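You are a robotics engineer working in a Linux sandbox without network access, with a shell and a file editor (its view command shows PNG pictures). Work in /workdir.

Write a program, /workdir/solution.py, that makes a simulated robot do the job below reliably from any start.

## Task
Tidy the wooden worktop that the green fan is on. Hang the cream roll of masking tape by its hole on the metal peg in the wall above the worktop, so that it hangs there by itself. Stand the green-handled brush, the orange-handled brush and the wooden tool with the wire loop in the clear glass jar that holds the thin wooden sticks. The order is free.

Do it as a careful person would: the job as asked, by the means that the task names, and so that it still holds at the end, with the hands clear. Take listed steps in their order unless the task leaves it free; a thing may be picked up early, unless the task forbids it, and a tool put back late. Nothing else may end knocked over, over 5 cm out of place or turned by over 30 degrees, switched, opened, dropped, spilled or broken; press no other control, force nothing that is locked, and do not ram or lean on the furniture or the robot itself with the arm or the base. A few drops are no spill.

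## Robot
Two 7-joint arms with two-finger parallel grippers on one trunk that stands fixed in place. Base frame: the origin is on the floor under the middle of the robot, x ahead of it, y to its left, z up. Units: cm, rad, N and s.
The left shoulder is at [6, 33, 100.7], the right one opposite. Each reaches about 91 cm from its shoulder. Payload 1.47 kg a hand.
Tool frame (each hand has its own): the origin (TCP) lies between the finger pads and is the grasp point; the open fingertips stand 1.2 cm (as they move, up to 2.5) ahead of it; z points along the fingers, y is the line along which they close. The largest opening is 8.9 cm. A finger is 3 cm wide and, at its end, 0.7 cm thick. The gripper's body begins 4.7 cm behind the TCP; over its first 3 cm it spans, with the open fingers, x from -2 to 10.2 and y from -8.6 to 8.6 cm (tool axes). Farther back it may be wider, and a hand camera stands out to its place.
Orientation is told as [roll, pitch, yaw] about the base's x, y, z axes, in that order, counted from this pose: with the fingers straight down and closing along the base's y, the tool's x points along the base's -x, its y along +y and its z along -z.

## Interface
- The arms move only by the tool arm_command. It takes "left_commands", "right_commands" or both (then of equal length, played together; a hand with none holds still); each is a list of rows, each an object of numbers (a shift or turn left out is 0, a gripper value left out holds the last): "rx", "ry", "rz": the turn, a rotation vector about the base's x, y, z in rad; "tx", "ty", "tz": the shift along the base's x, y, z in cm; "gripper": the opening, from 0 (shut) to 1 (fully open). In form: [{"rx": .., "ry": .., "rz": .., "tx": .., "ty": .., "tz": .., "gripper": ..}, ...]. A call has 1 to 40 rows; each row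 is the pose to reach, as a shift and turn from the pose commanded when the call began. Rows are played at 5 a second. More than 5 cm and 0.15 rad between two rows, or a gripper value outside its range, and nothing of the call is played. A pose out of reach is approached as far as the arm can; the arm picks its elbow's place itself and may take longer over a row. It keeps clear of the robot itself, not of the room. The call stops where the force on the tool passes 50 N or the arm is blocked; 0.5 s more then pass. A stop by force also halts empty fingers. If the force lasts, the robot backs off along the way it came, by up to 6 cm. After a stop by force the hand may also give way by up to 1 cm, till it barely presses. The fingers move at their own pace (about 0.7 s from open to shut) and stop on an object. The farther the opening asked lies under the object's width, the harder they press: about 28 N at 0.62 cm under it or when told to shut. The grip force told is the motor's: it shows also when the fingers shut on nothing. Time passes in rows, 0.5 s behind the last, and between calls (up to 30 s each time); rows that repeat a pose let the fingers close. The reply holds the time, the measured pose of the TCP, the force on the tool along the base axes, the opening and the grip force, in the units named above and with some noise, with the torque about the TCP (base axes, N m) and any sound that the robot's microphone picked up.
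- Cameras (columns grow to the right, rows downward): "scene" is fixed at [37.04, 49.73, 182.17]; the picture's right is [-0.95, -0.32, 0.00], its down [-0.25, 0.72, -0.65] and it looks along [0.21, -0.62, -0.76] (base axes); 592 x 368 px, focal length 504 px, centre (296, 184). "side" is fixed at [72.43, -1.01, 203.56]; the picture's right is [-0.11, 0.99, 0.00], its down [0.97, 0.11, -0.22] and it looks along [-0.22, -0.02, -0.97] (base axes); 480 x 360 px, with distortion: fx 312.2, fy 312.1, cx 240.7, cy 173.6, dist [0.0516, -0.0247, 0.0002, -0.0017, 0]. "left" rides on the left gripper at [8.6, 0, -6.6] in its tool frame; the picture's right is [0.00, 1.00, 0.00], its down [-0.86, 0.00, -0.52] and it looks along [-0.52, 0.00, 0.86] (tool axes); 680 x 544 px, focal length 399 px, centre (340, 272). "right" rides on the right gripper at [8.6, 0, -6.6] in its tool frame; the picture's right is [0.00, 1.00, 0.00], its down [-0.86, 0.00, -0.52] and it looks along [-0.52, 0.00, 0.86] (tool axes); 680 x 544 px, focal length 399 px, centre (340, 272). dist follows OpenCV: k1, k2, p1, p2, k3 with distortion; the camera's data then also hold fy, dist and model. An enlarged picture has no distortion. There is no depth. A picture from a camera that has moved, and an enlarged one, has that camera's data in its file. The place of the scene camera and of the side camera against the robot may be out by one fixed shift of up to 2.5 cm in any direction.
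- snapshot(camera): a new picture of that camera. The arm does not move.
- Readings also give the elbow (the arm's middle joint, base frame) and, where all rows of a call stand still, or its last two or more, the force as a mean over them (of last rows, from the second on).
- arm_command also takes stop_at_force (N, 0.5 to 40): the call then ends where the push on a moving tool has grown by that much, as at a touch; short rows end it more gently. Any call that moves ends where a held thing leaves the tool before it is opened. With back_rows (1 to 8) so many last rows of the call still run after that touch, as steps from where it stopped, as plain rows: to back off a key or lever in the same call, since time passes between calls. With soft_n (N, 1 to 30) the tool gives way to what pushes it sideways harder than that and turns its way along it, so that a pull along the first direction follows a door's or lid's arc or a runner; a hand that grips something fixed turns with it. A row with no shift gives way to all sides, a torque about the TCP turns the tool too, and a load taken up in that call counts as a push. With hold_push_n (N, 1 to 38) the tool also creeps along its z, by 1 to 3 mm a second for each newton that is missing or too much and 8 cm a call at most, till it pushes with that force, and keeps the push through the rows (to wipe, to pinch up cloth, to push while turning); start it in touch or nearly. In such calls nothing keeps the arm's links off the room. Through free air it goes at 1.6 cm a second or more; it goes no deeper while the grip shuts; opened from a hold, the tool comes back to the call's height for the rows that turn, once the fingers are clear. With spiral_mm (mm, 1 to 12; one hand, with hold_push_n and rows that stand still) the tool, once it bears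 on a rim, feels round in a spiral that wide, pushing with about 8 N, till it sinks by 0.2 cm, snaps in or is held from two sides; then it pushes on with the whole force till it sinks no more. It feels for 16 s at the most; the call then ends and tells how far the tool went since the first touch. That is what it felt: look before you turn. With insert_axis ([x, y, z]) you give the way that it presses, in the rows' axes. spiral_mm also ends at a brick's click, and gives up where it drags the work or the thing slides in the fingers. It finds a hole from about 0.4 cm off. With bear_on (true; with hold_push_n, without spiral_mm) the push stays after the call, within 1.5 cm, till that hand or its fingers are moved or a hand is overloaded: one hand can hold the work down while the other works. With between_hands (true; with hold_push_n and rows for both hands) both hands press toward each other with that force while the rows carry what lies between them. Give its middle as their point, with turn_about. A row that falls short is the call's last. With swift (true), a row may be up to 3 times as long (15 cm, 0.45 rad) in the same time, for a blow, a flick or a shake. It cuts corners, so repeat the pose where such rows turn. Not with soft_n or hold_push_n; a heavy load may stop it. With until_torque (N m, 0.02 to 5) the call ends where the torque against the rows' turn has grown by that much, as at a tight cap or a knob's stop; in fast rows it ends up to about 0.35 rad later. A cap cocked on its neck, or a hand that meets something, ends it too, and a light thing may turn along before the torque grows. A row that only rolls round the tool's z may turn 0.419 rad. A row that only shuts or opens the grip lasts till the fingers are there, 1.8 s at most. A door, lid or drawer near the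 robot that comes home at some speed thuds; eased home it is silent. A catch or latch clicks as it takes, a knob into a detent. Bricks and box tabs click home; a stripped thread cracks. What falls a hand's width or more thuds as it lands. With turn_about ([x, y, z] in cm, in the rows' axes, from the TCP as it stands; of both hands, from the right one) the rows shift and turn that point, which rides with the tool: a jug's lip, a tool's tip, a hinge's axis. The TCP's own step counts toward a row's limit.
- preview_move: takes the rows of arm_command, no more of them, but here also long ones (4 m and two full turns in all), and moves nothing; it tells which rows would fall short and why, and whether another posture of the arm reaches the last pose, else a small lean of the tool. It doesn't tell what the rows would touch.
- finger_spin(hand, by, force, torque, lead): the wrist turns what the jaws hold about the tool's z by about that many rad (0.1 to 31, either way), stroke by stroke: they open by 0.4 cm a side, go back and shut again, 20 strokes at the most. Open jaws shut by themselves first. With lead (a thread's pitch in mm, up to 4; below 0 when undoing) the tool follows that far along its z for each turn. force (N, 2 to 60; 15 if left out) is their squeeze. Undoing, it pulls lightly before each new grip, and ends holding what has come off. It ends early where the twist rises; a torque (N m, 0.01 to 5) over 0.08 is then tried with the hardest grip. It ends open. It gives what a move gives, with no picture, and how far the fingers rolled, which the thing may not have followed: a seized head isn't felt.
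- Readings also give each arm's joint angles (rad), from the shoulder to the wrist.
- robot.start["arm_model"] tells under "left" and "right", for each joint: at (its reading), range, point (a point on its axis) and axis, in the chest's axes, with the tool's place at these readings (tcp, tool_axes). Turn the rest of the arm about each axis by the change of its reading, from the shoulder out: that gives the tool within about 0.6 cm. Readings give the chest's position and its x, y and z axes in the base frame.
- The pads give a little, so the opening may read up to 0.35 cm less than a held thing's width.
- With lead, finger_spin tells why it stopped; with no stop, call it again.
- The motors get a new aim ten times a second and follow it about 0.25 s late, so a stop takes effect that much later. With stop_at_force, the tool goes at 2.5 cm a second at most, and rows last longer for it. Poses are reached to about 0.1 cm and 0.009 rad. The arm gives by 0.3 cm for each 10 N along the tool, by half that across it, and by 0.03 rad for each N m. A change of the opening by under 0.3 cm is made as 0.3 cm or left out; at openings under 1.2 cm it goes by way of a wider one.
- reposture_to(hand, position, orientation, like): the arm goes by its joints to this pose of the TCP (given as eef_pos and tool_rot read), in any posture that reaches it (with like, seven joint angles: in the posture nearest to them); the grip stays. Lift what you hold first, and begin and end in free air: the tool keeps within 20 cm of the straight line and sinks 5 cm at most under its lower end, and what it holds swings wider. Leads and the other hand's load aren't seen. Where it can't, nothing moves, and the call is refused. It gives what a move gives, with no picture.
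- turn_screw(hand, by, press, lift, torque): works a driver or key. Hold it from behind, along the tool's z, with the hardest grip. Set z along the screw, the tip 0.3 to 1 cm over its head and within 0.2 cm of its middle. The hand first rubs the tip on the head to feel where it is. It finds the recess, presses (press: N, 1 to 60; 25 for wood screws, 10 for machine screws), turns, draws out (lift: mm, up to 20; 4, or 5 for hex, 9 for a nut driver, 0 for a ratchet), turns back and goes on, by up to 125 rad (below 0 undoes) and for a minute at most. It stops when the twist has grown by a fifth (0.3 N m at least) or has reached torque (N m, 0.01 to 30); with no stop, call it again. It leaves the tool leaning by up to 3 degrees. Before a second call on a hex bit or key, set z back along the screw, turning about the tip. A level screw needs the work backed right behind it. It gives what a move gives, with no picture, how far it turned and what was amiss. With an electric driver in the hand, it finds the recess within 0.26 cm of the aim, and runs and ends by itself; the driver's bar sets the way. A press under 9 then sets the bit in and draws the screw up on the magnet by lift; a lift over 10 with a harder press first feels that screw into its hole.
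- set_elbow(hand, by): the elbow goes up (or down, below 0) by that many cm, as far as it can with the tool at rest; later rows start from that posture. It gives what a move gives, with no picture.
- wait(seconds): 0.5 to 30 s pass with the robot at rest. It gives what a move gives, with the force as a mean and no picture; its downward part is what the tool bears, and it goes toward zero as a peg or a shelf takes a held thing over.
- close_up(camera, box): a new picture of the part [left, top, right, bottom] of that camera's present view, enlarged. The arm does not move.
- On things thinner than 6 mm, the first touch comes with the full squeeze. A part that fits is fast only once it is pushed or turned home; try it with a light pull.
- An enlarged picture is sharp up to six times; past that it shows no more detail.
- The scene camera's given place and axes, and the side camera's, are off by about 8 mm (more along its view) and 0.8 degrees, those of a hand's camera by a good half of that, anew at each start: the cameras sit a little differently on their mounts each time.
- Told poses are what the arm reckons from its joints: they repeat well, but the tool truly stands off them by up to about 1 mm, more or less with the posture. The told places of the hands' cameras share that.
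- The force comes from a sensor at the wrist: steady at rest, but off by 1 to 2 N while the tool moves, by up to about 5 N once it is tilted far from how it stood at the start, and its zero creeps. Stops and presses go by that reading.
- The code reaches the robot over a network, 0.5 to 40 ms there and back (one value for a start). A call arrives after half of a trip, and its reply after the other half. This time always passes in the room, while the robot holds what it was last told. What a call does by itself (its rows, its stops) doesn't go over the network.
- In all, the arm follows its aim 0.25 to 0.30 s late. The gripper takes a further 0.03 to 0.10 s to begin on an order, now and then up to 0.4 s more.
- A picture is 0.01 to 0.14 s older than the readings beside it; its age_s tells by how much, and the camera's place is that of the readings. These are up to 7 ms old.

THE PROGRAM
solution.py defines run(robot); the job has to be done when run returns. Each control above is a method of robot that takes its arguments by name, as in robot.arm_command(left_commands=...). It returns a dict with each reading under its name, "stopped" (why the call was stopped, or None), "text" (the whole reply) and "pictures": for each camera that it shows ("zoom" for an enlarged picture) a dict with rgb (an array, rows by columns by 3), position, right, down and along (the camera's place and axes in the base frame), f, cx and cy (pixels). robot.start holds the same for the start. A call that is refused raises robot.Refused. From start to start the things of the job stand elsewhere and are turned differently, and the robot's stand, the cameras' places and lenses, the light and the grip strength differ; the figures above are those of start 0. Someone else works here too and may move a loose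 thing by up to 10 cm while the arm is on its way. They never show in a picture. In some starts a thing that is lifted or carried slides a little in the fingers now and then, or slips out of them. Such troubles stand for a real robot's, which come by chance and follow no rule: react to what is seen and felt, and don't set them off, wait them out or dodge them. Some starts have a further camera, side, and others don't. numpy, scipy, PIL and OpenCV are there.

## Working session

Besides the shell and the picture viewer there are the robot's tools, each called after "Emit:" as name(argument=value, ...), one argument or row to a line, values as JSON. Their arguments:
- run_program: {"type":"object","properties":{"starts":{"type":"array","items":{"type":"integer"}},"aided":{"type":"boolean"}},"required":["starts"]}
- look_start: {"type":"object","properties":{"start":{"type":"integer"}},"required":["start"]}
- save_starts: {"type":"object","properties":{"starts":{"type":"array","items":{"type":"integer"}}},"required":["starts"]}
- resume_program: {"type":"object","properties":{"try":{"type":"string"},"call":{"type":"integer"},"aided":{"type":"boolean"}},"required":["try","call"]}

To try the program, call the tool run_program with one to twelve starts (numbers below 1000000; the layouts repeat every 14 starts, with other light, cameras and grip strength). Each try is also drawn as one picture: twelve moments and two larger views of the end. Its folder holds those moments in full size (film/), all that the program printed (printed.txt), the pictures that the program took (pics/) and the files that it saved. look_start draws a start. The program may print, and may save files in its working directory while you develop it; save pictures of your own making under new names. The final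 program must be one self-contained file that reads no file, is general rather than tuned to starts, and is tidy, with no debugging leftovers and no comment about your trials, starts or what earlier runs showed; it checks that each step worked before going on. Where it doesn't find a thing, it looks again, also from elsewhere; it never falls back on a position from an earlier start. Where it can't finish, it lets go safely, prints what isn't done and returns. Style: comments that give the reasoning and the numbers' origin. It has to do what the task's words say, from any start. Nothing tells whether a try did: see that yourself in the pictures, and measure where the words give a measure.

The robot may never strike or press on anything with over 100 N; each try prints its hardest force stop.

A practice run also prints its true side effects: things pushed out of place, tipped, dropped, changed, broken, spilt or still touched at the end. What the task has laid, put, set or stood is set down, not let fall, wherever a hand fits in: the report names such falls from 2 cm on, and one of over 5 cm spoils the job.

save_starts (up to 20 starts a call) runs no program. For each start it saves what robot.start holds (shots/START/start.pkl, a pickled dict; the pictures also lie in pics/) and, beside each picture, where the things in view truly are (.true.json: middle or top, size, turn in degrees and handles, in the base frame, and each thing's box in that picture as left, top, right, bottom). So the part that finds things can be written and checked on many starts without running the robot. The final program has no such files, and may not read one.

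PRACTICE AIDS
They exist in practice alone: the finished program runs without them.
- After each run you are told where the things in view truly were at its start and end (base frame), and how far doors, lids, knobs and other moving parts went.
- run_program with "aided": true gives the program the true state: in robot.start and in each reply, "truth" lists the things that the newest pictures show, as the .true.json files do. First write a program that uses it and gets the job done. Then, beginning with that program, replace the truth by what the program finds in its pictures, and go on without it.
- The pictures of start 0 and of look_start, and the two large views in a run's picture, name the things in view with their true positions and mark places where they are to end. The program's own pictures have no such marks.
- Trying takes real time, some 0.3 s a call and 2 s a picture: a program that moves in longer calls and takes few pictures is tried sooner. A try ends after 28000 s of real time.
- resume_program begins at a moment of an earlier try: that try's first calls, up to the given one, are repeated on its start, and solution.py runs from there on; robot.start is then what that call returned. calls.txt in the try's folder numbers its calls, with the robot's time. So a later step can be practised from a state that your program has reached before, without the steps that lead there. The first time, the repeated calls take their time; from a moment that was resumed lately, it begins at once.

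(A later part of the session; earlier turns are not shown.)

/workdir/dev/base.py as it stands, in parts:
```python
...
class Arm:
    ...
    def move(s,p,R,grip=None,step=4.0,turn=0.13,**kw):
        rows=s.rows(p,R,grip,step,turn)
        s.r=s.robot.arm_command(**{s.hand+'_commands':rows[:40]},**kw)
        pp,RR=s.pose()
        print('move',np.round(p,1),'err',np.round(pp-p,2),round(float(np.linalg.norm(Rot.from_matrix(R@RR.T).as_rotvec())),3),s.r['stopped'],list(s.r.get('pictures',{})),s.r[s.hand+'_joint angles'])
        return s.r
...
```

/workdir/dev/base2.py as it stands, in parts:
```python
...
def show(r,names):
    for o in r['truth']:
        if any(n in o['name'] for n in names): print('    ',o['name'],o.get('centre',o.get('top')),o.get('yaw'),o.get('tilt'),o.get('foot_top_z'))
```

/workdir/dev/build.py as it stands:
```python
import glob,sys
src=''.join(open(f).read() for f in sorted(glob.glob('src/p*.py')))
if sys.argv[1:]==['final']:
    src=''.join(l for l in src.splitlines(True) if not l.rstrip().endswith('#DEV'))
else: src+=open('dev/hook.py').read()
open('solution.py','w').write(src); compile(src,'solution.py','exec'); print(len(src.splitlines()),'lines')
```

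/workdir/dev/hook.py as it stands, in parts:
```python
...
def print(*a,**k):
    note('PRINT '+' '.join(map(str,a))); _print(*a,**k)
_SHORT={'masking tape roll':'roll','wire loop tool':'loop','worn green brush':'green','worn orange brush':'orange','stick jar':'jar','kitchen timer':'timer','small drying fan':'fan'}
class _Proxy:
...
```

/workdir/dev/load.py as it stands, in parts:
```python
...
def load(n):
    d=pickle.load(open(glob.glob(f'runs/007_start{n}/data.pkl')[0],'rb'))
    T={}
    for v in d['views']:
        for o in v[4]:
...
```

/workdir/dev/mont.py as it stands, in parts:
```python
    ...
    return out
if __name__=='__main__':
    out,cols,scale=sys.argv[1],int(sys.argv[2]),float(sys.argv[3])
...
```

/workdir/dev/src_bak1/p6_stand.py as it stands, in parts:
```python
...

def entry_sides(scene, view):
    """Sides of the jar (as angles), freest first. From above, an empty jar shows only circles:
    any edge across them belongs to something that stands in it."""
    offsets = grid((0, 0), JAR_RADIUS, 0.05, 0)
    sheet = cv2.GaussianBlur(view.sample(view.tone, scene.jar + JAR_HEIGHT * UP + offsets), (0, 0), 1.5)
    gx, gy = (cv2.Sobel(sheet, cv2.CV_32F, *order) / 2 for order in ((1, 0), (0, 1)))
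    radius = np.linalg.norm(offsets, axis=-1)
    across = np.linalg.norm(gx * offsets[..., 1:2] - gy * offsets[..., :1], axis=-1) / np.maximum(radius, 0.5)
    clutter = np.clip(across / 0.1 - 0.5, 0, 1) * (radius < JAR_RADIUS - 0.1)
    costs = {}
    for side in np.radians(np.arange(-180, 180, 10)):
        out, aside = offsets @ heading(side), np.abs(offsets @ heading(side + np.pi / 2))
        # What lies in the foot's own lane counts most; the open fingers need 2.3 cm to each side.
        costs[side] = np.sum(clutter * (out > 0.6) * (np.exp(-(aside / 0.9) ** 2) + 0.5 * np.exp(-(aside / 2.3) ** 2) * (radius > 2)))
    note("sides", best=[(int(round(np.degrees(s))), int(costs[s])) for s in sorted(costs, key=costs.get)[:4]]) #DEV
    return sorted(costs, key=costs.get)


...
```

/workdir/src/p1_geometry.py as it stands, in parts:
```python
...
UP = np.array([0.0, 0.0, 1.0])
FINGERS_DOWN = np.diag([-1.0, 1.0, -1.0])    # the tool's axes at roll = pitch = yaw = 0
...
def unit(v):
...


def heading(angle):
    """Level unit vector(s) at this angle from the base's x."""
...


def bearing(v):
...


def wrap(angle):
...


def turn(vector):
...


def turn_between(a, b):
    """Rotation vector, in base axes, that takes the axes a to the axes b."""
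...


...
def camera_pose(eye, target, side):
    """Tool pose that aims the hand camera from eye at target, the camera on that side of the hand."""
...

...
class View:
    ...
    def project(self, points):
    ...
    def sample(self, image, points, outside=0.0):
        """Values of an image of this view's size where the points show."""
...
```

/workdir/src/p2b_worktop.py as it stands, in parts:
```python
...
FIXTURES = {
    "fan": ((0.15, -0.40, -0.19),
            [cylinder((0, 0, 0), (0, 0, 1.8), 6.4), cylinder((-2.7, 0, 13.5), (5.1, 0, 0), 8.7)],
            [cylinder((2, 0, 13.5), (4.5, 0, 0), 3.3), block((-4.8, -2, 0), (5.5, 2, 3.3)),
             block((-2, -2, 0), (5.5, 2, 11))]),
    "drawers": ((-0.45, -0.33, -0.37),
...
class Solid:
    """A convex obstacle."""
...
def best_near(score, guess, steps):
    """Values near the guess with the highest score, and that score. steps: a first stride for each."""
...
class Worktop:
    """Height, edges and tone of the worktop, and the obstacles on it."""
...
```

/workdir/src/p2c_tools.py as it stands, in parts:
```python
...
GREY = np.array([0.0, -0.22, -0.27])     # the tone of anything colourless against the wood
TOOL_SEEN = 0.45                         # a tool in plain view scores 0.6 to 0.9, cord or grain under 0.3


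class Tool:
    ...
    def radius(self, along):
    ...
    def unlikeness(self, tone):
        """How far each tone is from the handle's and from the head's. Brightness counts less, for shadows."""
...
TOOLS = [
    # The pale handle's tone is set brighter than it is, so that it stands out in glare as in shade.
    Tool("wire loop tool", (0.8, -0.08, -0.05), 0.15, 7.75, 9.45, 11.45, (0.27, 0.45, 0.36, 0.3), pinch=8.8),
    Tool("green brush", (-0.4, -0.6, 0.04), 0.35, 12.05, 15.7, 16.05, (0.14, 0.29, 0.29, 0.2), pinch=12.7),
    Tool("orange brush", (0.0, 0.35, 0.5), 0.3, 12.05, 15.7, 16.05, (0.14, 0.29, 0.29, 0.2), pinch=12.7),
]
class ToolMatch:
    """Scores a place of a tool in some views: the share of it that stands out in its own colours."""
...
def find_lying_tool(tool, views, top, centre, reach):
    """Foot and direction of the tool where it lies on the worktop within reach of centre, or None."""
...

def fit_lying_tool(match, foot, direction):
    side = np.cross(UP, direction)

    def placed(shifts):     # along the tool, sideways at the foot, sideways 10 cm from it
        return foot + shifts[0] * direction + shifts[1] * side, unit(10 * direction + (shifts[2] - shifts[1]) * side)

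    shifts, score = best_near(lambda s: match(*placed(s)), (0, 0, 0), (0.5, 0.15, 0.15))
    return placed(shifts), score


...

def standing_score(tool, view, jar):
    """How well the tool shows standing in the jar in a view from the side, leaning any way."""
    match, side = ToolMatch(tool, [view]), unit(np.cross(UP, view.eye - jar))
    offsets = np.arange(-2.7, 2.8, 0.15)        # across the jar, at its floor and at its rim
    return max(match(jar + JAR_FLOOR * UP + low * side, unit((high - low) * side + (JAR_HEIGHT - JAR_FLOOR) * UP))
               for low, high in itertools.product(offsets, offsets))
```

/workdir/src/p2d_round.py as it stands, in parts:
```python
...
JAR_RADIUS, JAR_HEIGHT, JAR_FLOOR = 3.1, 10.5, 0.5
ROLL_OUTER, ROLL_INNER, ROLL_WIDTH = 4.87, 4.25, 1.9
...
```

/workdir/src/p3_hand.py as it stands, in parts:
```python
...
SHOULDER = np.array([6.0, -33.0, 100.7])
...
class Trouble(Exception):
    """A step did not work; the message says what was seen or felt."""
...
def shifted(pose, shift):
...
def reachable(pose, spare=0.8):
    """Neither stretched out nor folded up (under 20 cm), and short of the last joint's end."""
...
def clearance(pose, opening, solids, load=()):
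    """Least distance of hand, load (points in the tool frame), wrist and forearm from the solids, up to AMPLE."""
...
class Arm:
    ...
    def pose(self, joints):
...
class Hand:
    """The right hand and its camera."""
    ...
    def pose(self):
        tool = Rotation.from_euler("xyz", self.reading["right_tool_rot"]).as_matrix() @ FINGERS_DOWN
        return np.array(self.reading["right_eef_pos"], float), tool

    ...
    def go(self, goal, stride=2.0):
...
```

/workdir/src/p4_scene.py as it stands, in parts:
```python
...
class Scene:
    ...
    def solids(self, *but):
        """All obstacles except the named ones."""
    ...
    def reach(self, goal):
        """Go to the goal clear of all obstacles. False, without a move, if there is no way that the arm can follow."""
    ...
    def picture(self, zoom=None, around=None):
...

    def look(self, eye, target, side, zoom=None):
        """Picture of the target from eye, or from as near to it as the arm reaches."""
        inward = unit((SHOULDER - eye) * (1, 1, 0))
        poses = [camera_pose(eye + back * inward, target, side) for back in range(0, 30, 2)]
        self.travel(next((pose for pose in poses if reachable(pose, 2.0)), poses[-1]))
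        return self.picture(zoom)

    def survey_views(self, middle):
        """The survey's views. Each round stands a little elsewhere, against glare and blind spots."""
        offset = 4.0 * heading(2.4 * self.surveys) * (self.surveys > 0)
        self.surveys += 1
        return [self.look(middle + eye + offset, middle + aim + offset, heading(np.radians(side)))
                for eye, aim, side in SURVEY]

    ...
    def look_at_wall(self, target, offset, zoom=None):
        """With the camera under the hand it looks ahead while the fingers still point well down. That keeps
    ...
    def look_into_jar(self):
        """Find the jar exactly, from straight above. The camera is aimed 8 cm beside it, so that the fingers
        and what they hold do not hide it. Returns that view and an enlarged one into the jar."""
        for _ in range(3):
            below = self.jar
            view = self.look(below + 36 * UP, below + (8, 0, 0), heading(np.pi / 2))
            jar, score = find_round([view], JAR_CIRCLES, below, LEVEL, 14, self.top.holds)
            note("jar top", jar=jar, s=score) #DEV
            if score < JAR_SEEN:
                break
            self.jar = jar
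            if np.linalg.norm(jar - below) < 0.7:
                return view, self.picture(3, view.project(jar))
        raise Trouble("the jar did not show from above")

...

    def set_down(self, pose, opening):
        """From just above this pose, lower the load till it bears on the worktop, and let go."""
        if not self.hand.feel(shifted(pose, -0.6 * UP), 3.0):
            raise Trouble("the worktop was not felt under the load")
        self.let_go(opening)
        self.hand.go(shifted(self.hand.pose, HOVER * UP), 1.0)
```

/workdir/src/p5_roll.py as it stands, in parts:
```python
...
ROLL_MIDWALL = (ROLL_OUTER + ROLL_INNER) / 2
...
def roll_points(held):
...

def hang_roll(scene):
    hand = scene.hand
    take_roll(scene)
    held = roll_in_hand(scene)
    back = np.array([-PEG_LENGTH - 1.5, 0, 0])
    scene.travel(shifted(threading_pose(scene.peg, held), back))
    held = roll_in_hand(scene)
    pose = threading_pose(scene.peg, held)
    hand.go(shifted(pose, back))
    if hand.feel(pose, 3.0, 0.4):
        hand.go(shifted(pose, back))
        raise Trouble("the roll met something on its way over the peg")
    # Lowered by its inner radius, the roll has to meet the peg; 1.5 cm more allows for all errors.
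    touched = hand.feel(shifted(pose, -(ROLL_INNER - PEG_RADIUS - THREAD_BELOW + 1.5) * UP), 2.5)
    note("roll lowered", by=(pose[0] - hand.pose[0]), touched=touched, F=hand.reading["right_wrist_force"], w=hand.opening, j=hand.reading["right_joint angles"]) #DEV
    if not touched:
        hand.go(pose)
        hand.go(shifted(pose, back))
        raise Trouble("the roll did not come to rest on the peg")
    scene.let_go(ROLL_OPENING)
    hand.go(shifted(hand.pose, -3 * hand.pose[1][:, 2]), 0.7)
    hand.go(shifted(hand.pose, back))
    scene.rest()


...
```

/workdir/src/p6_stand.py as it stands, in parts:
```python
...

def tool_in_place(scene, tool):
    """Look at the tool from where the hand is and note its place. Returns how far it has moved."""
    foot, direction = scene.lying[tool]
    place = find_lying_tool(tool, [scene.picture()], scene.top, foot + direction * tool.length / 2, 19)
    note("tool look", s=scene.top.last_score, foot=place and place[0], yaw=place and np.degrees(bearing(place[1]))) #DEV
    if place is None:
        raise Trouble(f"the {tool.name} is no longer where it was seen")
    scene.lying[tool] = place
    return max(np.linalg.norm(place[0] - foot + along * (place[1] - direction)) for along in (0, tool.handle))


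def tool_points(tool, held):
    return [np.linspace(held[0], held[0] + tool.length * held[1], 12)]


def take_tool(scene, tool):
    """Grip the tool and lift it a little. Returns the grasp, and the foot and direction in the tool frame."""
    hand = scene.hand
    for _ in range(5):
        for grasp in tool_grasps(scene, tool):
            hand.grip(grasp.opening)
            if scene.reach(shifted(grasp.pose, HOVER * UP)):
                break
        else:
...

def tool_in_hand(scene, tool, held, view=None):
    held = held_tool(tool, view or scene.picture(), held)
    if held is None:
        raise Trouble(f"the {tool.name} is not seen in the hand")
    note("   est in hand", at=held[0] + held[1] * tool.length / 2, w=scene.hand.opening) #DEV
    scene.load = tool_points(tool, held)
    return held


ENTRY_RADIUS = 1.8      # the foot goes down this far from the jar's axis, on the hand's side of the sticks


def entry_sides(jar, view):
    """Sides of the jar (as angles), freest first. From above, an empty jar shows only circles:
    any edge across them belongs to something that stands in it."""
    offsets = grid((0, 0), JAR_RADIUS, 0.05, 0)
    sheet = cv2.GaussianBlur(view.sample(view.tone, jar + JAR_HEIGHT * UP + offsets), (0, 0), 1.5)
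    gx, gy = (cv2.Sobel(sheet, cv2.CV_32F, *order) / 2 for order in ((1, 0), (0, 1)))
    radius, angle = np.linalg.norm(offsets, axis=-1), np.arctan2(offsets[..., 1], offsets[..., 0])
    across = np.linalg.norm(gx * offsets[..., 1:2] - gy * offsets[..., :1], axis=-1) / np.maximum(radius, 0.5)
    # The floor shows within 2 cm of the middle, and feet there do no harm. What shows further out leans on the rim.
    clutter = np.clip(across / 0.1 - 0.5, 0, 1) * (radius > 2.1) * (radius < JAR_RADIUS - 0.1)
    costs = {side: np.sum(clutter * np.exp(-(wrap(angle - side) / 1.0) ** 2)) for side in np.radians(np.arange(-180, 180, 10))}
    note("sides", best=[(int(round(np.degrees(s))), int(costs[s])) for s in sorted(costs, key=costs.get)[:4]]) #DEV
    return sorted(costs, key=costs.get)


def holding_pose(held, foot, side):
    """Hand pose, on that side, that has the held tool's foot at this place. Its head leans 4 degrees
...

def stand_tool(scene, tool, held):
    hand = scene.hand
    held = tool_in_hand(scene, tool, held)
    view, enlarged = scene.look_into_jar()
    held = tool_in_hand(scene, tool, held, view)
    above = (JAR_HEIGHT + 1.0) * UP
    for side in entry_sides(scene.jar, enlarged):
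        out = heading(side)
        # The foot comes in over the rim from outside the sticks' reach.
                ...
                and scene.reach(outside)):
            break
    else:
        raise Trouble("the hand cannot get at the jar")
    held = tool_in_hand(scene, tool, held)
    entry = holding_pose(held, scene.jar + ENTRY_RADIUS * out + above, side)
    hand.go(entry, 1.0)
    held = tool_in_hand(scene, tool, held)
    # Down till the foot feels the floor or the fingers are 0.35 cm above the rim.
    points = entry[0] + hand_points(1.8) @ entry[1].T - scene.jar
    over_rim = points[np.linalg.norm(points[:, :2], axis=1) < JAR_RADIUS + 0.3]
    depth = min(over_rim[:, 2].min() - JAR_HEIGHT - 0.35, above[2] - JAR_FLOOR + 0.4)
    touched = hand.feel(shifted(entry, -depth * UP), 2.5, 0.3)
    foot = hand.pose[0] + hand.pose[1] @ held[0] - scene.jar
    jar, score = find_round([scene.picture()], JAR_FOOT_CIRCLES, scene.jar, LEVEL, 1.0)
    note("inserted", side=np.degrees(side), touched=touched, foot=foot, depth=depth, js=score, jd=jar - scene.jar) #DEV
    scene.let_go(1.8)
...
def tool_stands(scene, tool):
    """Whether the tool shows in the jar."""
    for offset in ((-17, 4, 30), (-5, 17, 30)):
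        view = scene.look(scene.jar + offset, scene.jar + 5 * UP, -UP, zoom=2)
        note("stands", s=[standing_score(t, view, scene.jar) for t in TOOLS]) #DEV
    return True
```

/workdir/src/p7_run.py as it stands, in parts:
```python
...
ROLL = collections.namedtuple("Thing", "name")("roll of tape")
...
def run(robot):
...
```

```bash
cd /workdir && python - <<'E'
c=open('src/p2c_tools.py').read()
old=c[c.index('def fit_lying_tool('):c.index('def standing_score(')]
new='''def fit_lying_tool(match, foot, direction, lengthwise=True):
    side = np.cross(UP, direction)

    def placed(at_foot, further, along=0.0):     # sideways at the foot and 10 cm from it, and along the tool
        return foot + along * direction + at_foot * side, unit(10 * direction + (further - at_foot) * side)

    steps = (0.15, 0.15, 0.5) if lengthwise else (0.15, 0.15)
    shifts, score = best_near(lambda shifts: match(*placed(*shifts)), np.zeros(len(steps)), steps)
    return placed(*shifts), score


def held_tool(tool, views, gripped):
    """The held tool's foot and direction in the tool frame, or None if it does not show. From where it was
    gripped it can slide and pivot between the pads. The camera lies in that plane and sees an upright bar,
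    whose two ends tell both. The two views are a sidestep apart: only the background changes."""
    view, step = views[-1], 0.05
    along, (position, frame) = np.arange(-6, tool.head, step), view.tool_pose
    axis = gripped[0] + along[:, None] * gripped[1]

    def seen(image, aside):
        return view.sample(image, position + (axis + np.multiply.outer(aside, (0, 1, 0))) @ frame.T)

    tone = (views[0].tone + views[1].tone) / 2
    change = np.linalg.norm(cv2.GaussianBlur(views[0].tone - views[1].tone, (0, 0), 1.0), axis=-1)
    # The ferrule begins where the hue steps from the handle's to grey; brightness says nothing between the pads.
    hue = seen(tone[..., 1:], np.outer((-0.12, 0, 0.12), np.ones_like(along))).mean(0)
    coloured = np.linalg.norm(hue - GREY[1:], axis=-1) - np.linalg.norm(hue - tool.tone[1:], axis=-1)
    steps = np.correlate(coloured, np.repeat((1, -1), round(0.8 / step)), "same") * step
    end = np.argmax(np.where(np.abs(along - tool.handle + 1) < 2, steps, -np.inf))
    # From there outward, the handle runs as far as it stands out from both its flanks.
    unlike, runs = tool.unlikeness(tone)[..., 0] + change / 0.15, []
    for skew in np.arange(-0.04, 0.041, 0.005):
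        middle = skew * (tool.pinch - along)
        inside = seen(unlike, middle + np.outer((-0.6, 0, 0.6), tool.radius(along))).mean(0)
        flanks = seen(unlike, middle + np.outer((-1, 1), tool.radius(np.maximum(along, 3)) + 0.2)).min(0)
        gains = np.cumsum(np.tanh(1.5 * np.maximum(flanks - inside, 0))[end::-1] - 0.35) * step
        runs.append((gains.max(), end - gains.argmax(), middle))
    gain, start, middle = max(runs, key=lambda run: run[0])
    # The foot is one handle's length from the ferrule, on the line of sight to the bar's end. Seen at
    # about 45 degrees, the edge of the blunt end shows one radius further out than its middle.
    eye = (view.eye - position) @ frame
    sight = unit(axis[start] + tool.radii[0] * gripped[1] + (0, middle[start], 0) - eye)
    nearest = eye + sight * (sight @ (axis[end] - eye))
    beyond = tool.handle ** 2 - np.sum((axis[end] - nearest) ** 2)
    note("tool held", gain=gain / tool.handle, start=along[start], end=along[end] - tool.handle, skew=middle[start], step=steps[end]) #DEV
    if gain < 0.15 * tool.handle or beyond < 0:
        return None
    foot = nearest + np.sqrt(beyond) * sight
    return foot, unit(axis[end] - foot)


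'''
c=c.replace(old,new)
c=c.replace('''TOOL_SEEN = 0.45                         # a tool in plain view scores 0.6 to 0.9, cord or grain under 0.3
''','''# A tool in plain view scores 0.6 to 0.9, half hidden about 0.35. The best place on cord or grain scores under 0.3.
TOOL_SEEN, TOOL_GLIMPSED = 0.45, 0.2
''')
open('src/p2c_tools.py','w').write(c)

s=open('src/p4_scene.py').read()
old=s[s.index('    def look(self'):s.index('    def survey_views(')]
new='''    def look(self, eye, target, side, zoom=None):
        """Picture of the target from eye, with the camera on that side of the hand, or as near to that as the arm can."""
        inward = unit((SHOULDER - eye) * (1, 1, 0))
        poses = [camera_pose(eye + back * inward, target, turn(spin * unit(target - eye)) @ side)
                 for back in range(0, 30, 2) for spin in (0, 0.4, -0.4)]
        if not any(self.reach(pose) for pose in [pose for pose in poses if reachable(pose, 2.0)][:8]):
            raise Trouble("no clear way to a viewpoint")
        return self.picture(zoom)

'''
s=s.replace(old,new)
s=s.replace('''Returns that view and an enlarged one into the jar."""''','''Returns an enlarged view into the jar."""''').replace('return view, self.picture(3, view.project(jar))','return self.picture(3, view.project(jar))')
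open('src/p4_scene.py','w').write(s)

t=open('src/p6_stand.py').read()
old=t[t.index('def tool_in_place('):t.index('def tool_points(')]
new='''def tool_in_place(scene, tool):
    """Look at the tool from where the hand is and note its place. Returns how far it has moved."""
    (foot, direction), view = scene.lying[tool], scene.picture()
    place = find_lying_tool(tool, [view], scene.top, foot + direction * tool.length / 2, 19)
    note("tool look", s=scene.top.last_score, foot=place and place[0], yaw=place and np.degrees(bearing(place[1]))) #DEV
    if place is None:       # the fingers may hide its ends; then the rest has to show where it was
        place, score = fit_lying_tool(ToolMatch(tool, [view]), foot, direction, lengthwise=False)
        note("glimpse", s=score, foot=place[0], yaw=np.degrees(bearing(place[1]))) #DEV
        if score < TOOL_GLIMPSED:
            raise Trouble(f"the {tool.name} is no longer where it was seen")
    scene.lying[tool] = place
    return max(np.linalg.norm(place[0] - foot + along * (place[1] - direction)) for along in (0, tool.handle))


'''
t=t.replace(old,new)
old=t[t.index('def tool_in_hand('):t.index('ENTRY_RADIUS =')]
new='''def tool_in_hand(scene, tool, gripped):
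    """Look how the tool sits in the hand now."""
    hand = scene.hand
    views = [scene.picture()]
    hand.go(shifted(hand.pose, 1.2 * hand.pose[1][:, 1]))
    held = held_tool(tool, views + [scene.picture()], gripped)
    if held is None:
        raise Trouble(f"the {tool.name} is not seen in the hand")
    note("   est in hand", at=held[0] + held[1] * tool.length / 2, w=scene.hand.opening) #DEV
    scene.load = tool_points(tool, held)
    return held


'''
t=t.replace(old,new)
old=t[t.index('def stand_tool('):t.index('    # Down till the foot')]
new='''def stand_tool(scene, tool, gripped):
    hand = scene.hand
    sides = entry_sides(scene, scene.look_into_jar())
    held = tool_in_hand(scene, tool, gripped)
    above = (JAR_HEIGHT + 2.0) * UP
    for side in sides:
        out = heading(side)
        # The foot comes in over the rim from outside the sticks' reach.
        outside = holding_pose(held, scene.jar + 7 * out + above, side)
        lowest = holding_pose(held, scene.jar + ENTRY_RADIUS * out + 2 * UP, side)
        if (reachable(outside, 2.0) and reachable(lowest) and clearance(lowest, 1.8, scene.solids("jar", "sticks")) > 1.0
                and scene.reach(outside)):
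            break
    else:
        raise Trouble("the hand cannot get at the jar")
    for _ in range(2):      # once outside the jar, once over it
        held = tool_in_hand(scene, tool, gripped)
        entry = holding_pose(held, scene.jar + ENTRY_RADIUS * out + above, side)
        hand.go(entry, 1.0)
'''
t=t.replace(old,new)
t=t.replace('def entry_sides(jar, view):','def entry_sides(scene, view):').replace('view.sample(view.tone, jar + JAR_HEIGHT','view.sample(view.tone, scene.jar + JAR_HEIGHT')
t=t.replace('''    for offset in ((-17, 4, 30), (-5, 17, 30)):
        view = scene.look(scene.jar + offset, scene.jar + 5 * UP, -UP, zoom=2)
''','''    for offset, side in (((-4, 18, 30), 0.0), ((-18, 4, 30), np.pi / 2)):
        view = scene.look(scene.jar + offset, scene.jar + 5 * UP, heading(side), zoom=2)
''')
open('src/p6_stand.py','w').write(t)
E
cat > dev/fake.py <<'E'
# kinematic dry run of the planning, with perception stubbed by the true layout
import sys,glob,pickle,json,time,traceback
for f in sorted(glob.glob('src/p*.py')): exec(compile(open(f).read(),f,'exec'))
VERB=set(os.environ.get('V','').split(',')) if (os:=__import__('os')) else 0
def note(tag,**k):
    if tag in VERB: print('    ',tag,{a:(np.round(b,2).tolist() if not isinstance(b,(str,bool,type(None))) else b) for a,b in k.items() if a!='j'})
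def truth(n):
    T={}
    for f in glob.glob(f'shots/{n}/pics/*.true.json'):
        j=json.load(open(f))
        for o in (j if isinstance(j,list) else j.get('things',j.get('truth'))): T.setdefault(o['name'],o)
    return T
class Robot:
    class Refused(Exception): pass
    def __init__(s,n):
        s.start=pickle.load(open(f'shots/{n}/start.pkl','rb')); s.rows=0; s.w=8.88
        s.p=np.array(s.start['right_eef_pos']); s.R=Rotation.from_euler('xyz',s.start['right_tool_rot']).as_matrix()@FINGERS_DOWN
    def reply(s,st=None): return dict(s.start,stopped=st,right_eef_pos=s.p.tolist(),right_tool_rot=Rotation.from_matrix(s.R@FINGERS_DOWN.T).as_euler('xyz').tolist(),right_gripper_width=s.w)
    def arm_command(s,right_commands=(),left_commands=(),stop_at_force=None):
        last=np.zeros(3),np.eye(3)
        for r in right_commands:
            cur=np.array([r.get(k,0) for k in('tx','ty','tz')]),turn([r.get(k,0) for k in('rx','ry','rz')]); s.rows+=1
            if np.linalg.norm(cur[0]-last[0])>5 or np.linalg.norm(turn_between(last[1],cur[1]))>0.15: raise s.Refused('row too long %.1f %.2f'%(np.linalg.norm(cur[0]-last[0]),np.linalg.norm(turn_between(last[1],cur[1]))))
            last=cur
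            if 'gripper' in r: s.w=max(r['gripper']*8.9,0.62)
        s.p=s.p+last[0]; s.R=last[1]@s.R
        return s.reply()
    def preview_move(s,**k): return {}
def dry(n,move=None):
    T=truth(n); robot=Robot(n); roll=np.append(T['masking tape roll']['centre'][:2],87.0); jar=roll-(4,19,0)
    W=Worktop.__new__(Worktop); W.z=87.0; W.low=jar[:2]+(-22.8,-8); W.high=jar[:2]+(34.7,51.8); W.last_score=0
    W.solids={k:[Solid(p+jar+(*at,0)) for p in FIXTURES[k][1]+FIXTURES[k][2]] for k,at in (('fan',(18.2,36)),('drawers',(21.6,4.45)),('timer',(-12.8,-2.1)))}
    lying={}
    for t,k in zip(TOOLS,('wire loop tool','worn green brush','worn orange brush')):
        d=heading(np.radians(T[k]['yaw']+(0 if t is TOOLS[0] else 180))); lying[t]=(np.append(T[k]['centre'][:2],87+max(t.radii))-d*t.length/2,d)
    if move: jar=jar+move.get('jar',0); roll=roll+move.get('roll',0)
    G=globals()
    def survey(self,things):
        self.survey_views(W.middle); self.top=W; self.jar=jar; self.roll=roll if ROLL in things else None; self.lying={t:lying[t] for t in TOOLS if t in things}
    def find_peg(self):
        top=self.top; wall=np.array([top.high[0],top.middle[1],127.0]); peg=np.append(W.low+(22.8+35.1,8+46),127.05)
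        for aside,higher in ((15,0),(-15,0),(10,15),(10,-12)): self.look_at_wall(wall+(0,aside,higher),(-42,17-aside,2-higher))
        for o in ((-30,-3,-7),(-30,-3,11)): self.look_at_wall(peg,o)
        self.peg=peg
    Scene.survey=survey; Scene.find_peg=find_peg; Scene.picture=lambda s,*a,**k:type('V',(),{'project':lambda s,p:p})()
    Hand.straighten=lambda *a:None
    def feel(s,goal,force,stride=0.15):
        who=traceback.extract_stack()[-2].name
        if who=='take_tool' and stride==0.08: s.go(shifted(goal,0.5*UP)); return True
        s.go(goal); return who=='set_down' or (who=='hang_roll' and force==2.5) or who=='stand_tool'
    Hand.feel=feel
    def rih(scene):
        frame=np.diag([1.0,-1,-1]); held=np.array([0,-ROLL_MIDWALL*.9,1.9])-frame[:,2]*ROLL_WIDTH/2,frame; scene.load=roll_points(held); return held
    def rh(scene):
        for o in ((-32,-4,2),(-30,0,10)): scene.look_at_wall(scene.peg-3.9*UP,o)
        return True
    G.update(roll_in_place=lambda s:True,roll_in_hand=rih,roll_hangs=rh,tool_in_place=lambda s,t:0,held_tool=lambda t,v,g:g,find_round=lambda v,c,centre,*a:(centre,1.0),standing_score=lambda *a:1.0,
             entry_sides=lambda s,v:sorted(np.radians(np.arange(-180,180,10)),key=lambda a:abs(wrap(a-np.radians(move.get('side',70) if move else 70)))))
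    t=time.time(); run(robot); print(n,'rows %d (%.0f s) compute %.0f s'%(robot.rows,robot.rows/5,time.time()-t),flush=True)
if __name__=='__main__':
    for n in map(int,sys.argv[1:]): dry(n)
E
export OMP_NUM_THREADS=1 OPENBLAS_NUM_THREADS=1; (V=grasp timeout 550 python dev/fake.py 0 1 2 3 4 5 6 > dev/o1.txt 2>&1 &  V=grasp timeout 550 python dev/fake.py 7 8 9 10 11 12 13 > dev/o2.txt 2>&1; wait); cat dev/o1.txt dev/o2.txt | sed "s/'tool': //; s/'//g" | cut -c1-150
```

```text
src/p3_hand.py:174: UserWarning: Gimbal lock detected. Setting third angle to zero since it is not possible to uniquely determine all angles.
  self.reading = self.robot.arm_command(right_commands=self.rows(poses[first:first + 24]), **options)
src/p3_hand.py:217: UserWarning: Gimbal lock detected. Setting third angle to zero since it is not possible to uniquely determine all angles.
  self.reading = self.robot.arm_command(right_commands=[{"gripper": opening / FULL_OPENING}] * 4)
     grasp {wire loop tool, s: 5.5, jar: False, ang: [155.21, -15.0, 0.0], op: 2.42, room: 2.37}
     grasp {wire loop tool, s: 8.8, jar: True, ang: [-49.55, 55.0, 0.0], op: 2.25, room: 3.26}
     grasp {green brush, s: 8.5, jar: False, ang: [-3.7, -0.0, 0.0], op: 2.18, room: 4.0}
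     grasp {green brush, s: 12.7, jar: True, ang: [-50.13, 55.0, 0.0], op: 2.15, room: 4.0}
     grasp {orange brush, s: 12.7, jar: True, ang: [93.89, 55.0, 0.0], op: 2.15, room: 1.55}
0 rows 1303 (261 s) compute 6 s
     grasp {wire loop tool, s: 8.5, jar: False, ang: [-52.53, 60.0, 0.0], op: 1.89, room: 2.16}
     grasp {wire loop tool, s: 8.8, jar: True, ang: [16.38, 55.0, 0.0], op: 2.25, room: 4.0}
     grasp {green brush, s: 8.5, jar: False, ang: [-79.1, -0.0, 0.0], op: 2.18, room: 4.0}
     grasp {green brush, s: 12.7, jar: True, ang: [-50.83, 55.0, 0.0], op: 2.15, room: 3.49}
     grasp {orange brush, s: 8.5, jar: False, ang: [152.77, -0.0, 0.0], op: 2.18, room: 4.0}
     grasp {orange brush, s: 12.7, jar: True, ang: [-50.57, 55.0, 0.0], op: 2.15, room: 4.0}
1 rows 1476 (295 s) compute 10 s
     grasp {wire loop tool, s: 7.5, jar: False, ang: [1.45, 45.0, 0.0], op: 2.33, room: 2.21}
     grasp {wire loop tool, s: 8.8, jar: True, ang: [16.32, 55.0, 0.0], op: 2.25, room: 3.9}
     grasp {green brush, s: 12.7, jar: True, ang: [91.7, 45.0, 0.0], op: 2.15, room: 2.43}
     grasp {orange brush, s: 12.7, jar: True, ang: [-135.19, 55.0, 0.0], op: 2.15, room: 4.0}
2 rows 1188 (238 s) compute 5 s
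     grasp {wire loop tool, s: 4.5, jar: False, ang: [-64.17, 45.0, 0.0], op: 3.04, room: 0.44}
     grasp {wire loop tool, s: 8.8, jar: True, ang: [-48.91, 55.0, 0.0], op: 2.25, room: 4.0}
     grasp {green brush, s: 8.5, jar: False, ang: [-48.79, -0.0, 0.0], op: 2.18, room: 4.0}
     grasp {green brush, s: 12.7, jar: True, ang: [-50.57, 55.0, 0.0], op: 2.15, room: 4.0}
     grasp {orange brush, s: 7.5, jar: False, ang: [132.62, -30.0, 0.0], op: 2.18, room: 2.18}
     grasp {orange brush, s: 12.7, jar: True, ang: [-50.98, 55.0, 0.0], op: 2.15, room: 4.0}
3 rows 1485 (297 s) compute 9 s
     grasp {wire loop tool, s: 2.5, jar: False, ang: [155.2, -30.0, 0.0], op: 2.37, room: 2.51}
     grasp {wire loop tool, s: 8.8, jar: True, ang: [-49.68, 55.0, 0.0], op: 2.25, room: 4.0}
     grasp {green brush, s: 8.5, jar: False, ang: [-45.84, -0.0, 0.0], op: 2.18, room: 4.0}
     grasp {green brush, s: 12.7, jar: True, ang: [-50.75, 55.0, 0.0], op: 2.15, room: 4.0}
     grasp {orange brush, s: 8.5, jar: False, ang: [-58.91, -0.0, 0.0], op: 2.18, room: 4.0}
     grasp {orange brush, s: 12.7, jar: True, ang: [-50.75, 55.0, 0.0], op: 2.15, room: 4.0}
4 rows 1544 (309 s) compute 7 s
     grasp {wire loop tool, s: 5.5, jar: False, ang: [-46.89, 60.0, 0.0], op: 2.64, room: 2.37}
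     grasp {wire loop tool, s: 8.8, jar: True, ang: [83.17, 55.0, 0.0], op: 2.25, room: 1.89}
     grasp {green brush, s: 8.5, jar: False, ang: [-101.98, -0.0, 0.0], op: 2.18, room: 4.0}
     grasp {green brush, s: 12.7, jar: True, ang: [-50.85, 55.0, 0.0], op: 2.15, room: 4.0}
     grasp {orange brush, s: 12.7, jar: True, ang: [-26.43, 55.0, 0.0], op: 2.15, room: 4.0}
5 rows 1414 (283 s) compute 12 s
     grasp {wire loop tool, s: 7.5, jar: False, ang: [75.61, -30.0, 0.0], op: 2.86, room: 2.17}
     grasp {wire loop tool, s: 8.8, jar: True, ang: [-49.39, 55.0, 0.0], op: 2.25, room: 4.0}
     grasp {green brush, s: 12.7, jar: True, ang: [44.06, 55.0, 0.0], op: 2.15, room: 4.0}
     grasp {orange brush, s: 8.5, jar: False, ang: [-106.06, -0.0, 0.0], op: 2.18, room: 2.54}
     grasp {orange brush, s: 12.7, jar: True, ang: [-51.28, 55.0, 0.0], op: 2.15, room: 4.0}
6 rows 1366 (273 s) compute 9 s
src/p3_hand.py:174: UserWarning: Gimbal lock detected. Setting third angle to zero since it is not possible to uniquely determine all angles.
  self.reading = self.robot.arm_command(right_commands=self.rows(poses[first:first + 24]), **options)
src/p3_hand.py:217: UserWarning: Gimbal lock detected. Setting third angle to zero since it is not possible to uniquely determine all angles.
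  self.reading = self.robot.arm_command(right_commands=[{"gripper": opening / FULL_OPENING}] * 4)
     grasp {wire loop tool, s: 2.5, jar: False, ang: [-33.47, 45.0, 0.0], op: 2.37, room: 2.03}
     grasp {wire loop tool, s: 8.8, jar: True, ang: [49.67, 55.0, 0.0], op: 2.25, room: 3.05}
     grasp {green brush, s: 8.5, jar: False, ang: [-75.58, -0.0, 0.0], op: 2.18, room: 2.9}
     grasp {green brush, s: 12.7, jar: True, ang: [-51.53, 55.0, 0.0], op: 2.15, room: 4.0}
     grasp {orange brush, s: 8.5, jar: False, ang: [-54.54, -0.0, 0.0], op: 2.18, room: 4.0}
     grasp {orange brush, s: 12.7, jar: True, ang: [-51.53, 55.0, 0.0], op: 2.15, room: 4.0}
7 rows 1577 (315 s) compute 8 s
     grasp {wire loop tool, s: 5.5, jar: False, ang: [-99.28, -0.0, 0.0], op: 2.42, room: 4.0}
     grasp {wire loop tool, s: 8.8, jar: True, ang: [-48.59, 55.0, 0.0], op: 2.25, room: 3.76}
     grasp {green brush, s: 8.5, jar: False, ang: [-27.98, -0.0, 0.0], op: 2.18, room: 2.81}
     grasp {green brush, s: 12.7, jar: True, ang: [-50.11, 55.0, 0.0], op: 2.15, room: 3.25}
     grasp {orange brush, s: 12.7, jar: True, ang: [98.89, 45.0, 0.0], op: 2.15, room: 3.36}
8 rows 1378 (276 s) compute 6 s
     grasp {wire loop tool, s: 2.5, jar: False, ang: [58.77, -30.0, 0.0], op: 2.99, room: 1.86}
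     grasp {wire loop tool, s: 8.8, jar: True, ang: [-48.98, 55.0, 0.0], op: 2.25, room: 3.71}
     grasp {green brush, s: 8.5, jar: False, ang: [-30.14, -0.0, 0.0], op: 2.18, room: 4.0}
     grasp {green brush, s: 12.7, jar: True, ang: [-50.57, 55.0, 0.0], op: 2.15, room: 4.0}
     grasp {orange brush, s: 12.7, jar: True, ang: [51.53, 45.0, 0.0], op: 2.15, room: 2.04}
9 rows 1340 (268 s) compute 8 s
     grasp {wire loop tool, s: 4.5, jar: False, ang: [142.43, -30.0, 0.0], op: 2.47, room: 2.27}
     grasp {wire loop tool, s: 8.8, jar: True, ang: [-49.0, 55.0, 0.0], op: 2.25, room: 3.02}
     grasp {green brush, s: 12.7, jar: True, ang: [46.45, 55.0, -0.0], op: 2.15, room: 2.39}
     grasp {orange brush, s: 12.7, jar: True, ang: [45.39, 55.0, 0.0], op: 2.15, room: 4.0}
10 rows 1147 (229 s) compute 5 s
     grasp {wire loop tool, s: 5.5, jar: False, ang: [151.93, -15.0, 0.0], op: 2.42, room: 2.27}
     grasp {wire loop tool, s: 8.8, jar: True, ang: [-49.18, 55.0, 0.0], op: 2.25, room: 4.0}
     grasp {green brush, s: 8.5, jar: False, ang: [36.34, -0.0, 0.0], op: 2.18, room: 4.0}
     grasp {green brush, s: 12.7, jar: True, ang: [-50.57, 55.0, 0.0], op: 2.15, room: 3.74}
     grasp {orange brush, s: 12.7, jar: True, ang: [119.07, 55.0, 0.0], op: 2.15, room: 3.16}
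11 rows 1307 (261 s) compute 5 s
     grasp {wire loop tool, s: 8.8, jar: True, ang: [-5.54, 55.0, 0.0], op: 2.25, room: 2.83}
     grasp {green brush, s: 12.7, jar: True, ang: [-69.62, 55.0, 0.0], op: 2.15, room: 4.0}
     grasp {orange brush, s: 8.5, jar: False, ang: [31.32, -0.0, 0.0], op: 2.18, room: 2.54}
     grasp {orange brush, s: 12.7, jar: True, ang: [-51.53, 55.0, 0.0], op: 2.15, room: 4.0}
12 rows 1268 (254 s) compute 5 s
     grasp {wire loop tool, s: 7.5, jar: False, ang: [157.2, -30.0, 0.0], op: 1.98, room: 2.0}
     grasp {wire loop tool, s: 8.8, jar: True, ang: [-48.08, 55.0, 0.0], op: 2.25, room: 3.71}
     grasp {green brush, s: 12.7, jar: True, ang: [39.71, 55.0, 0.0], op: 2.15, room: 2.25}
     grasp {orange brush, s: 12.7, jar: True, ang: [-111.21, 55.0, 0.0], op: 2.15, room: 4.0}
13 rows 1214 (243 s) compute 10 s
```

```bash
cd /workdir && python dev/build.py
```

```text
1482 lines
```

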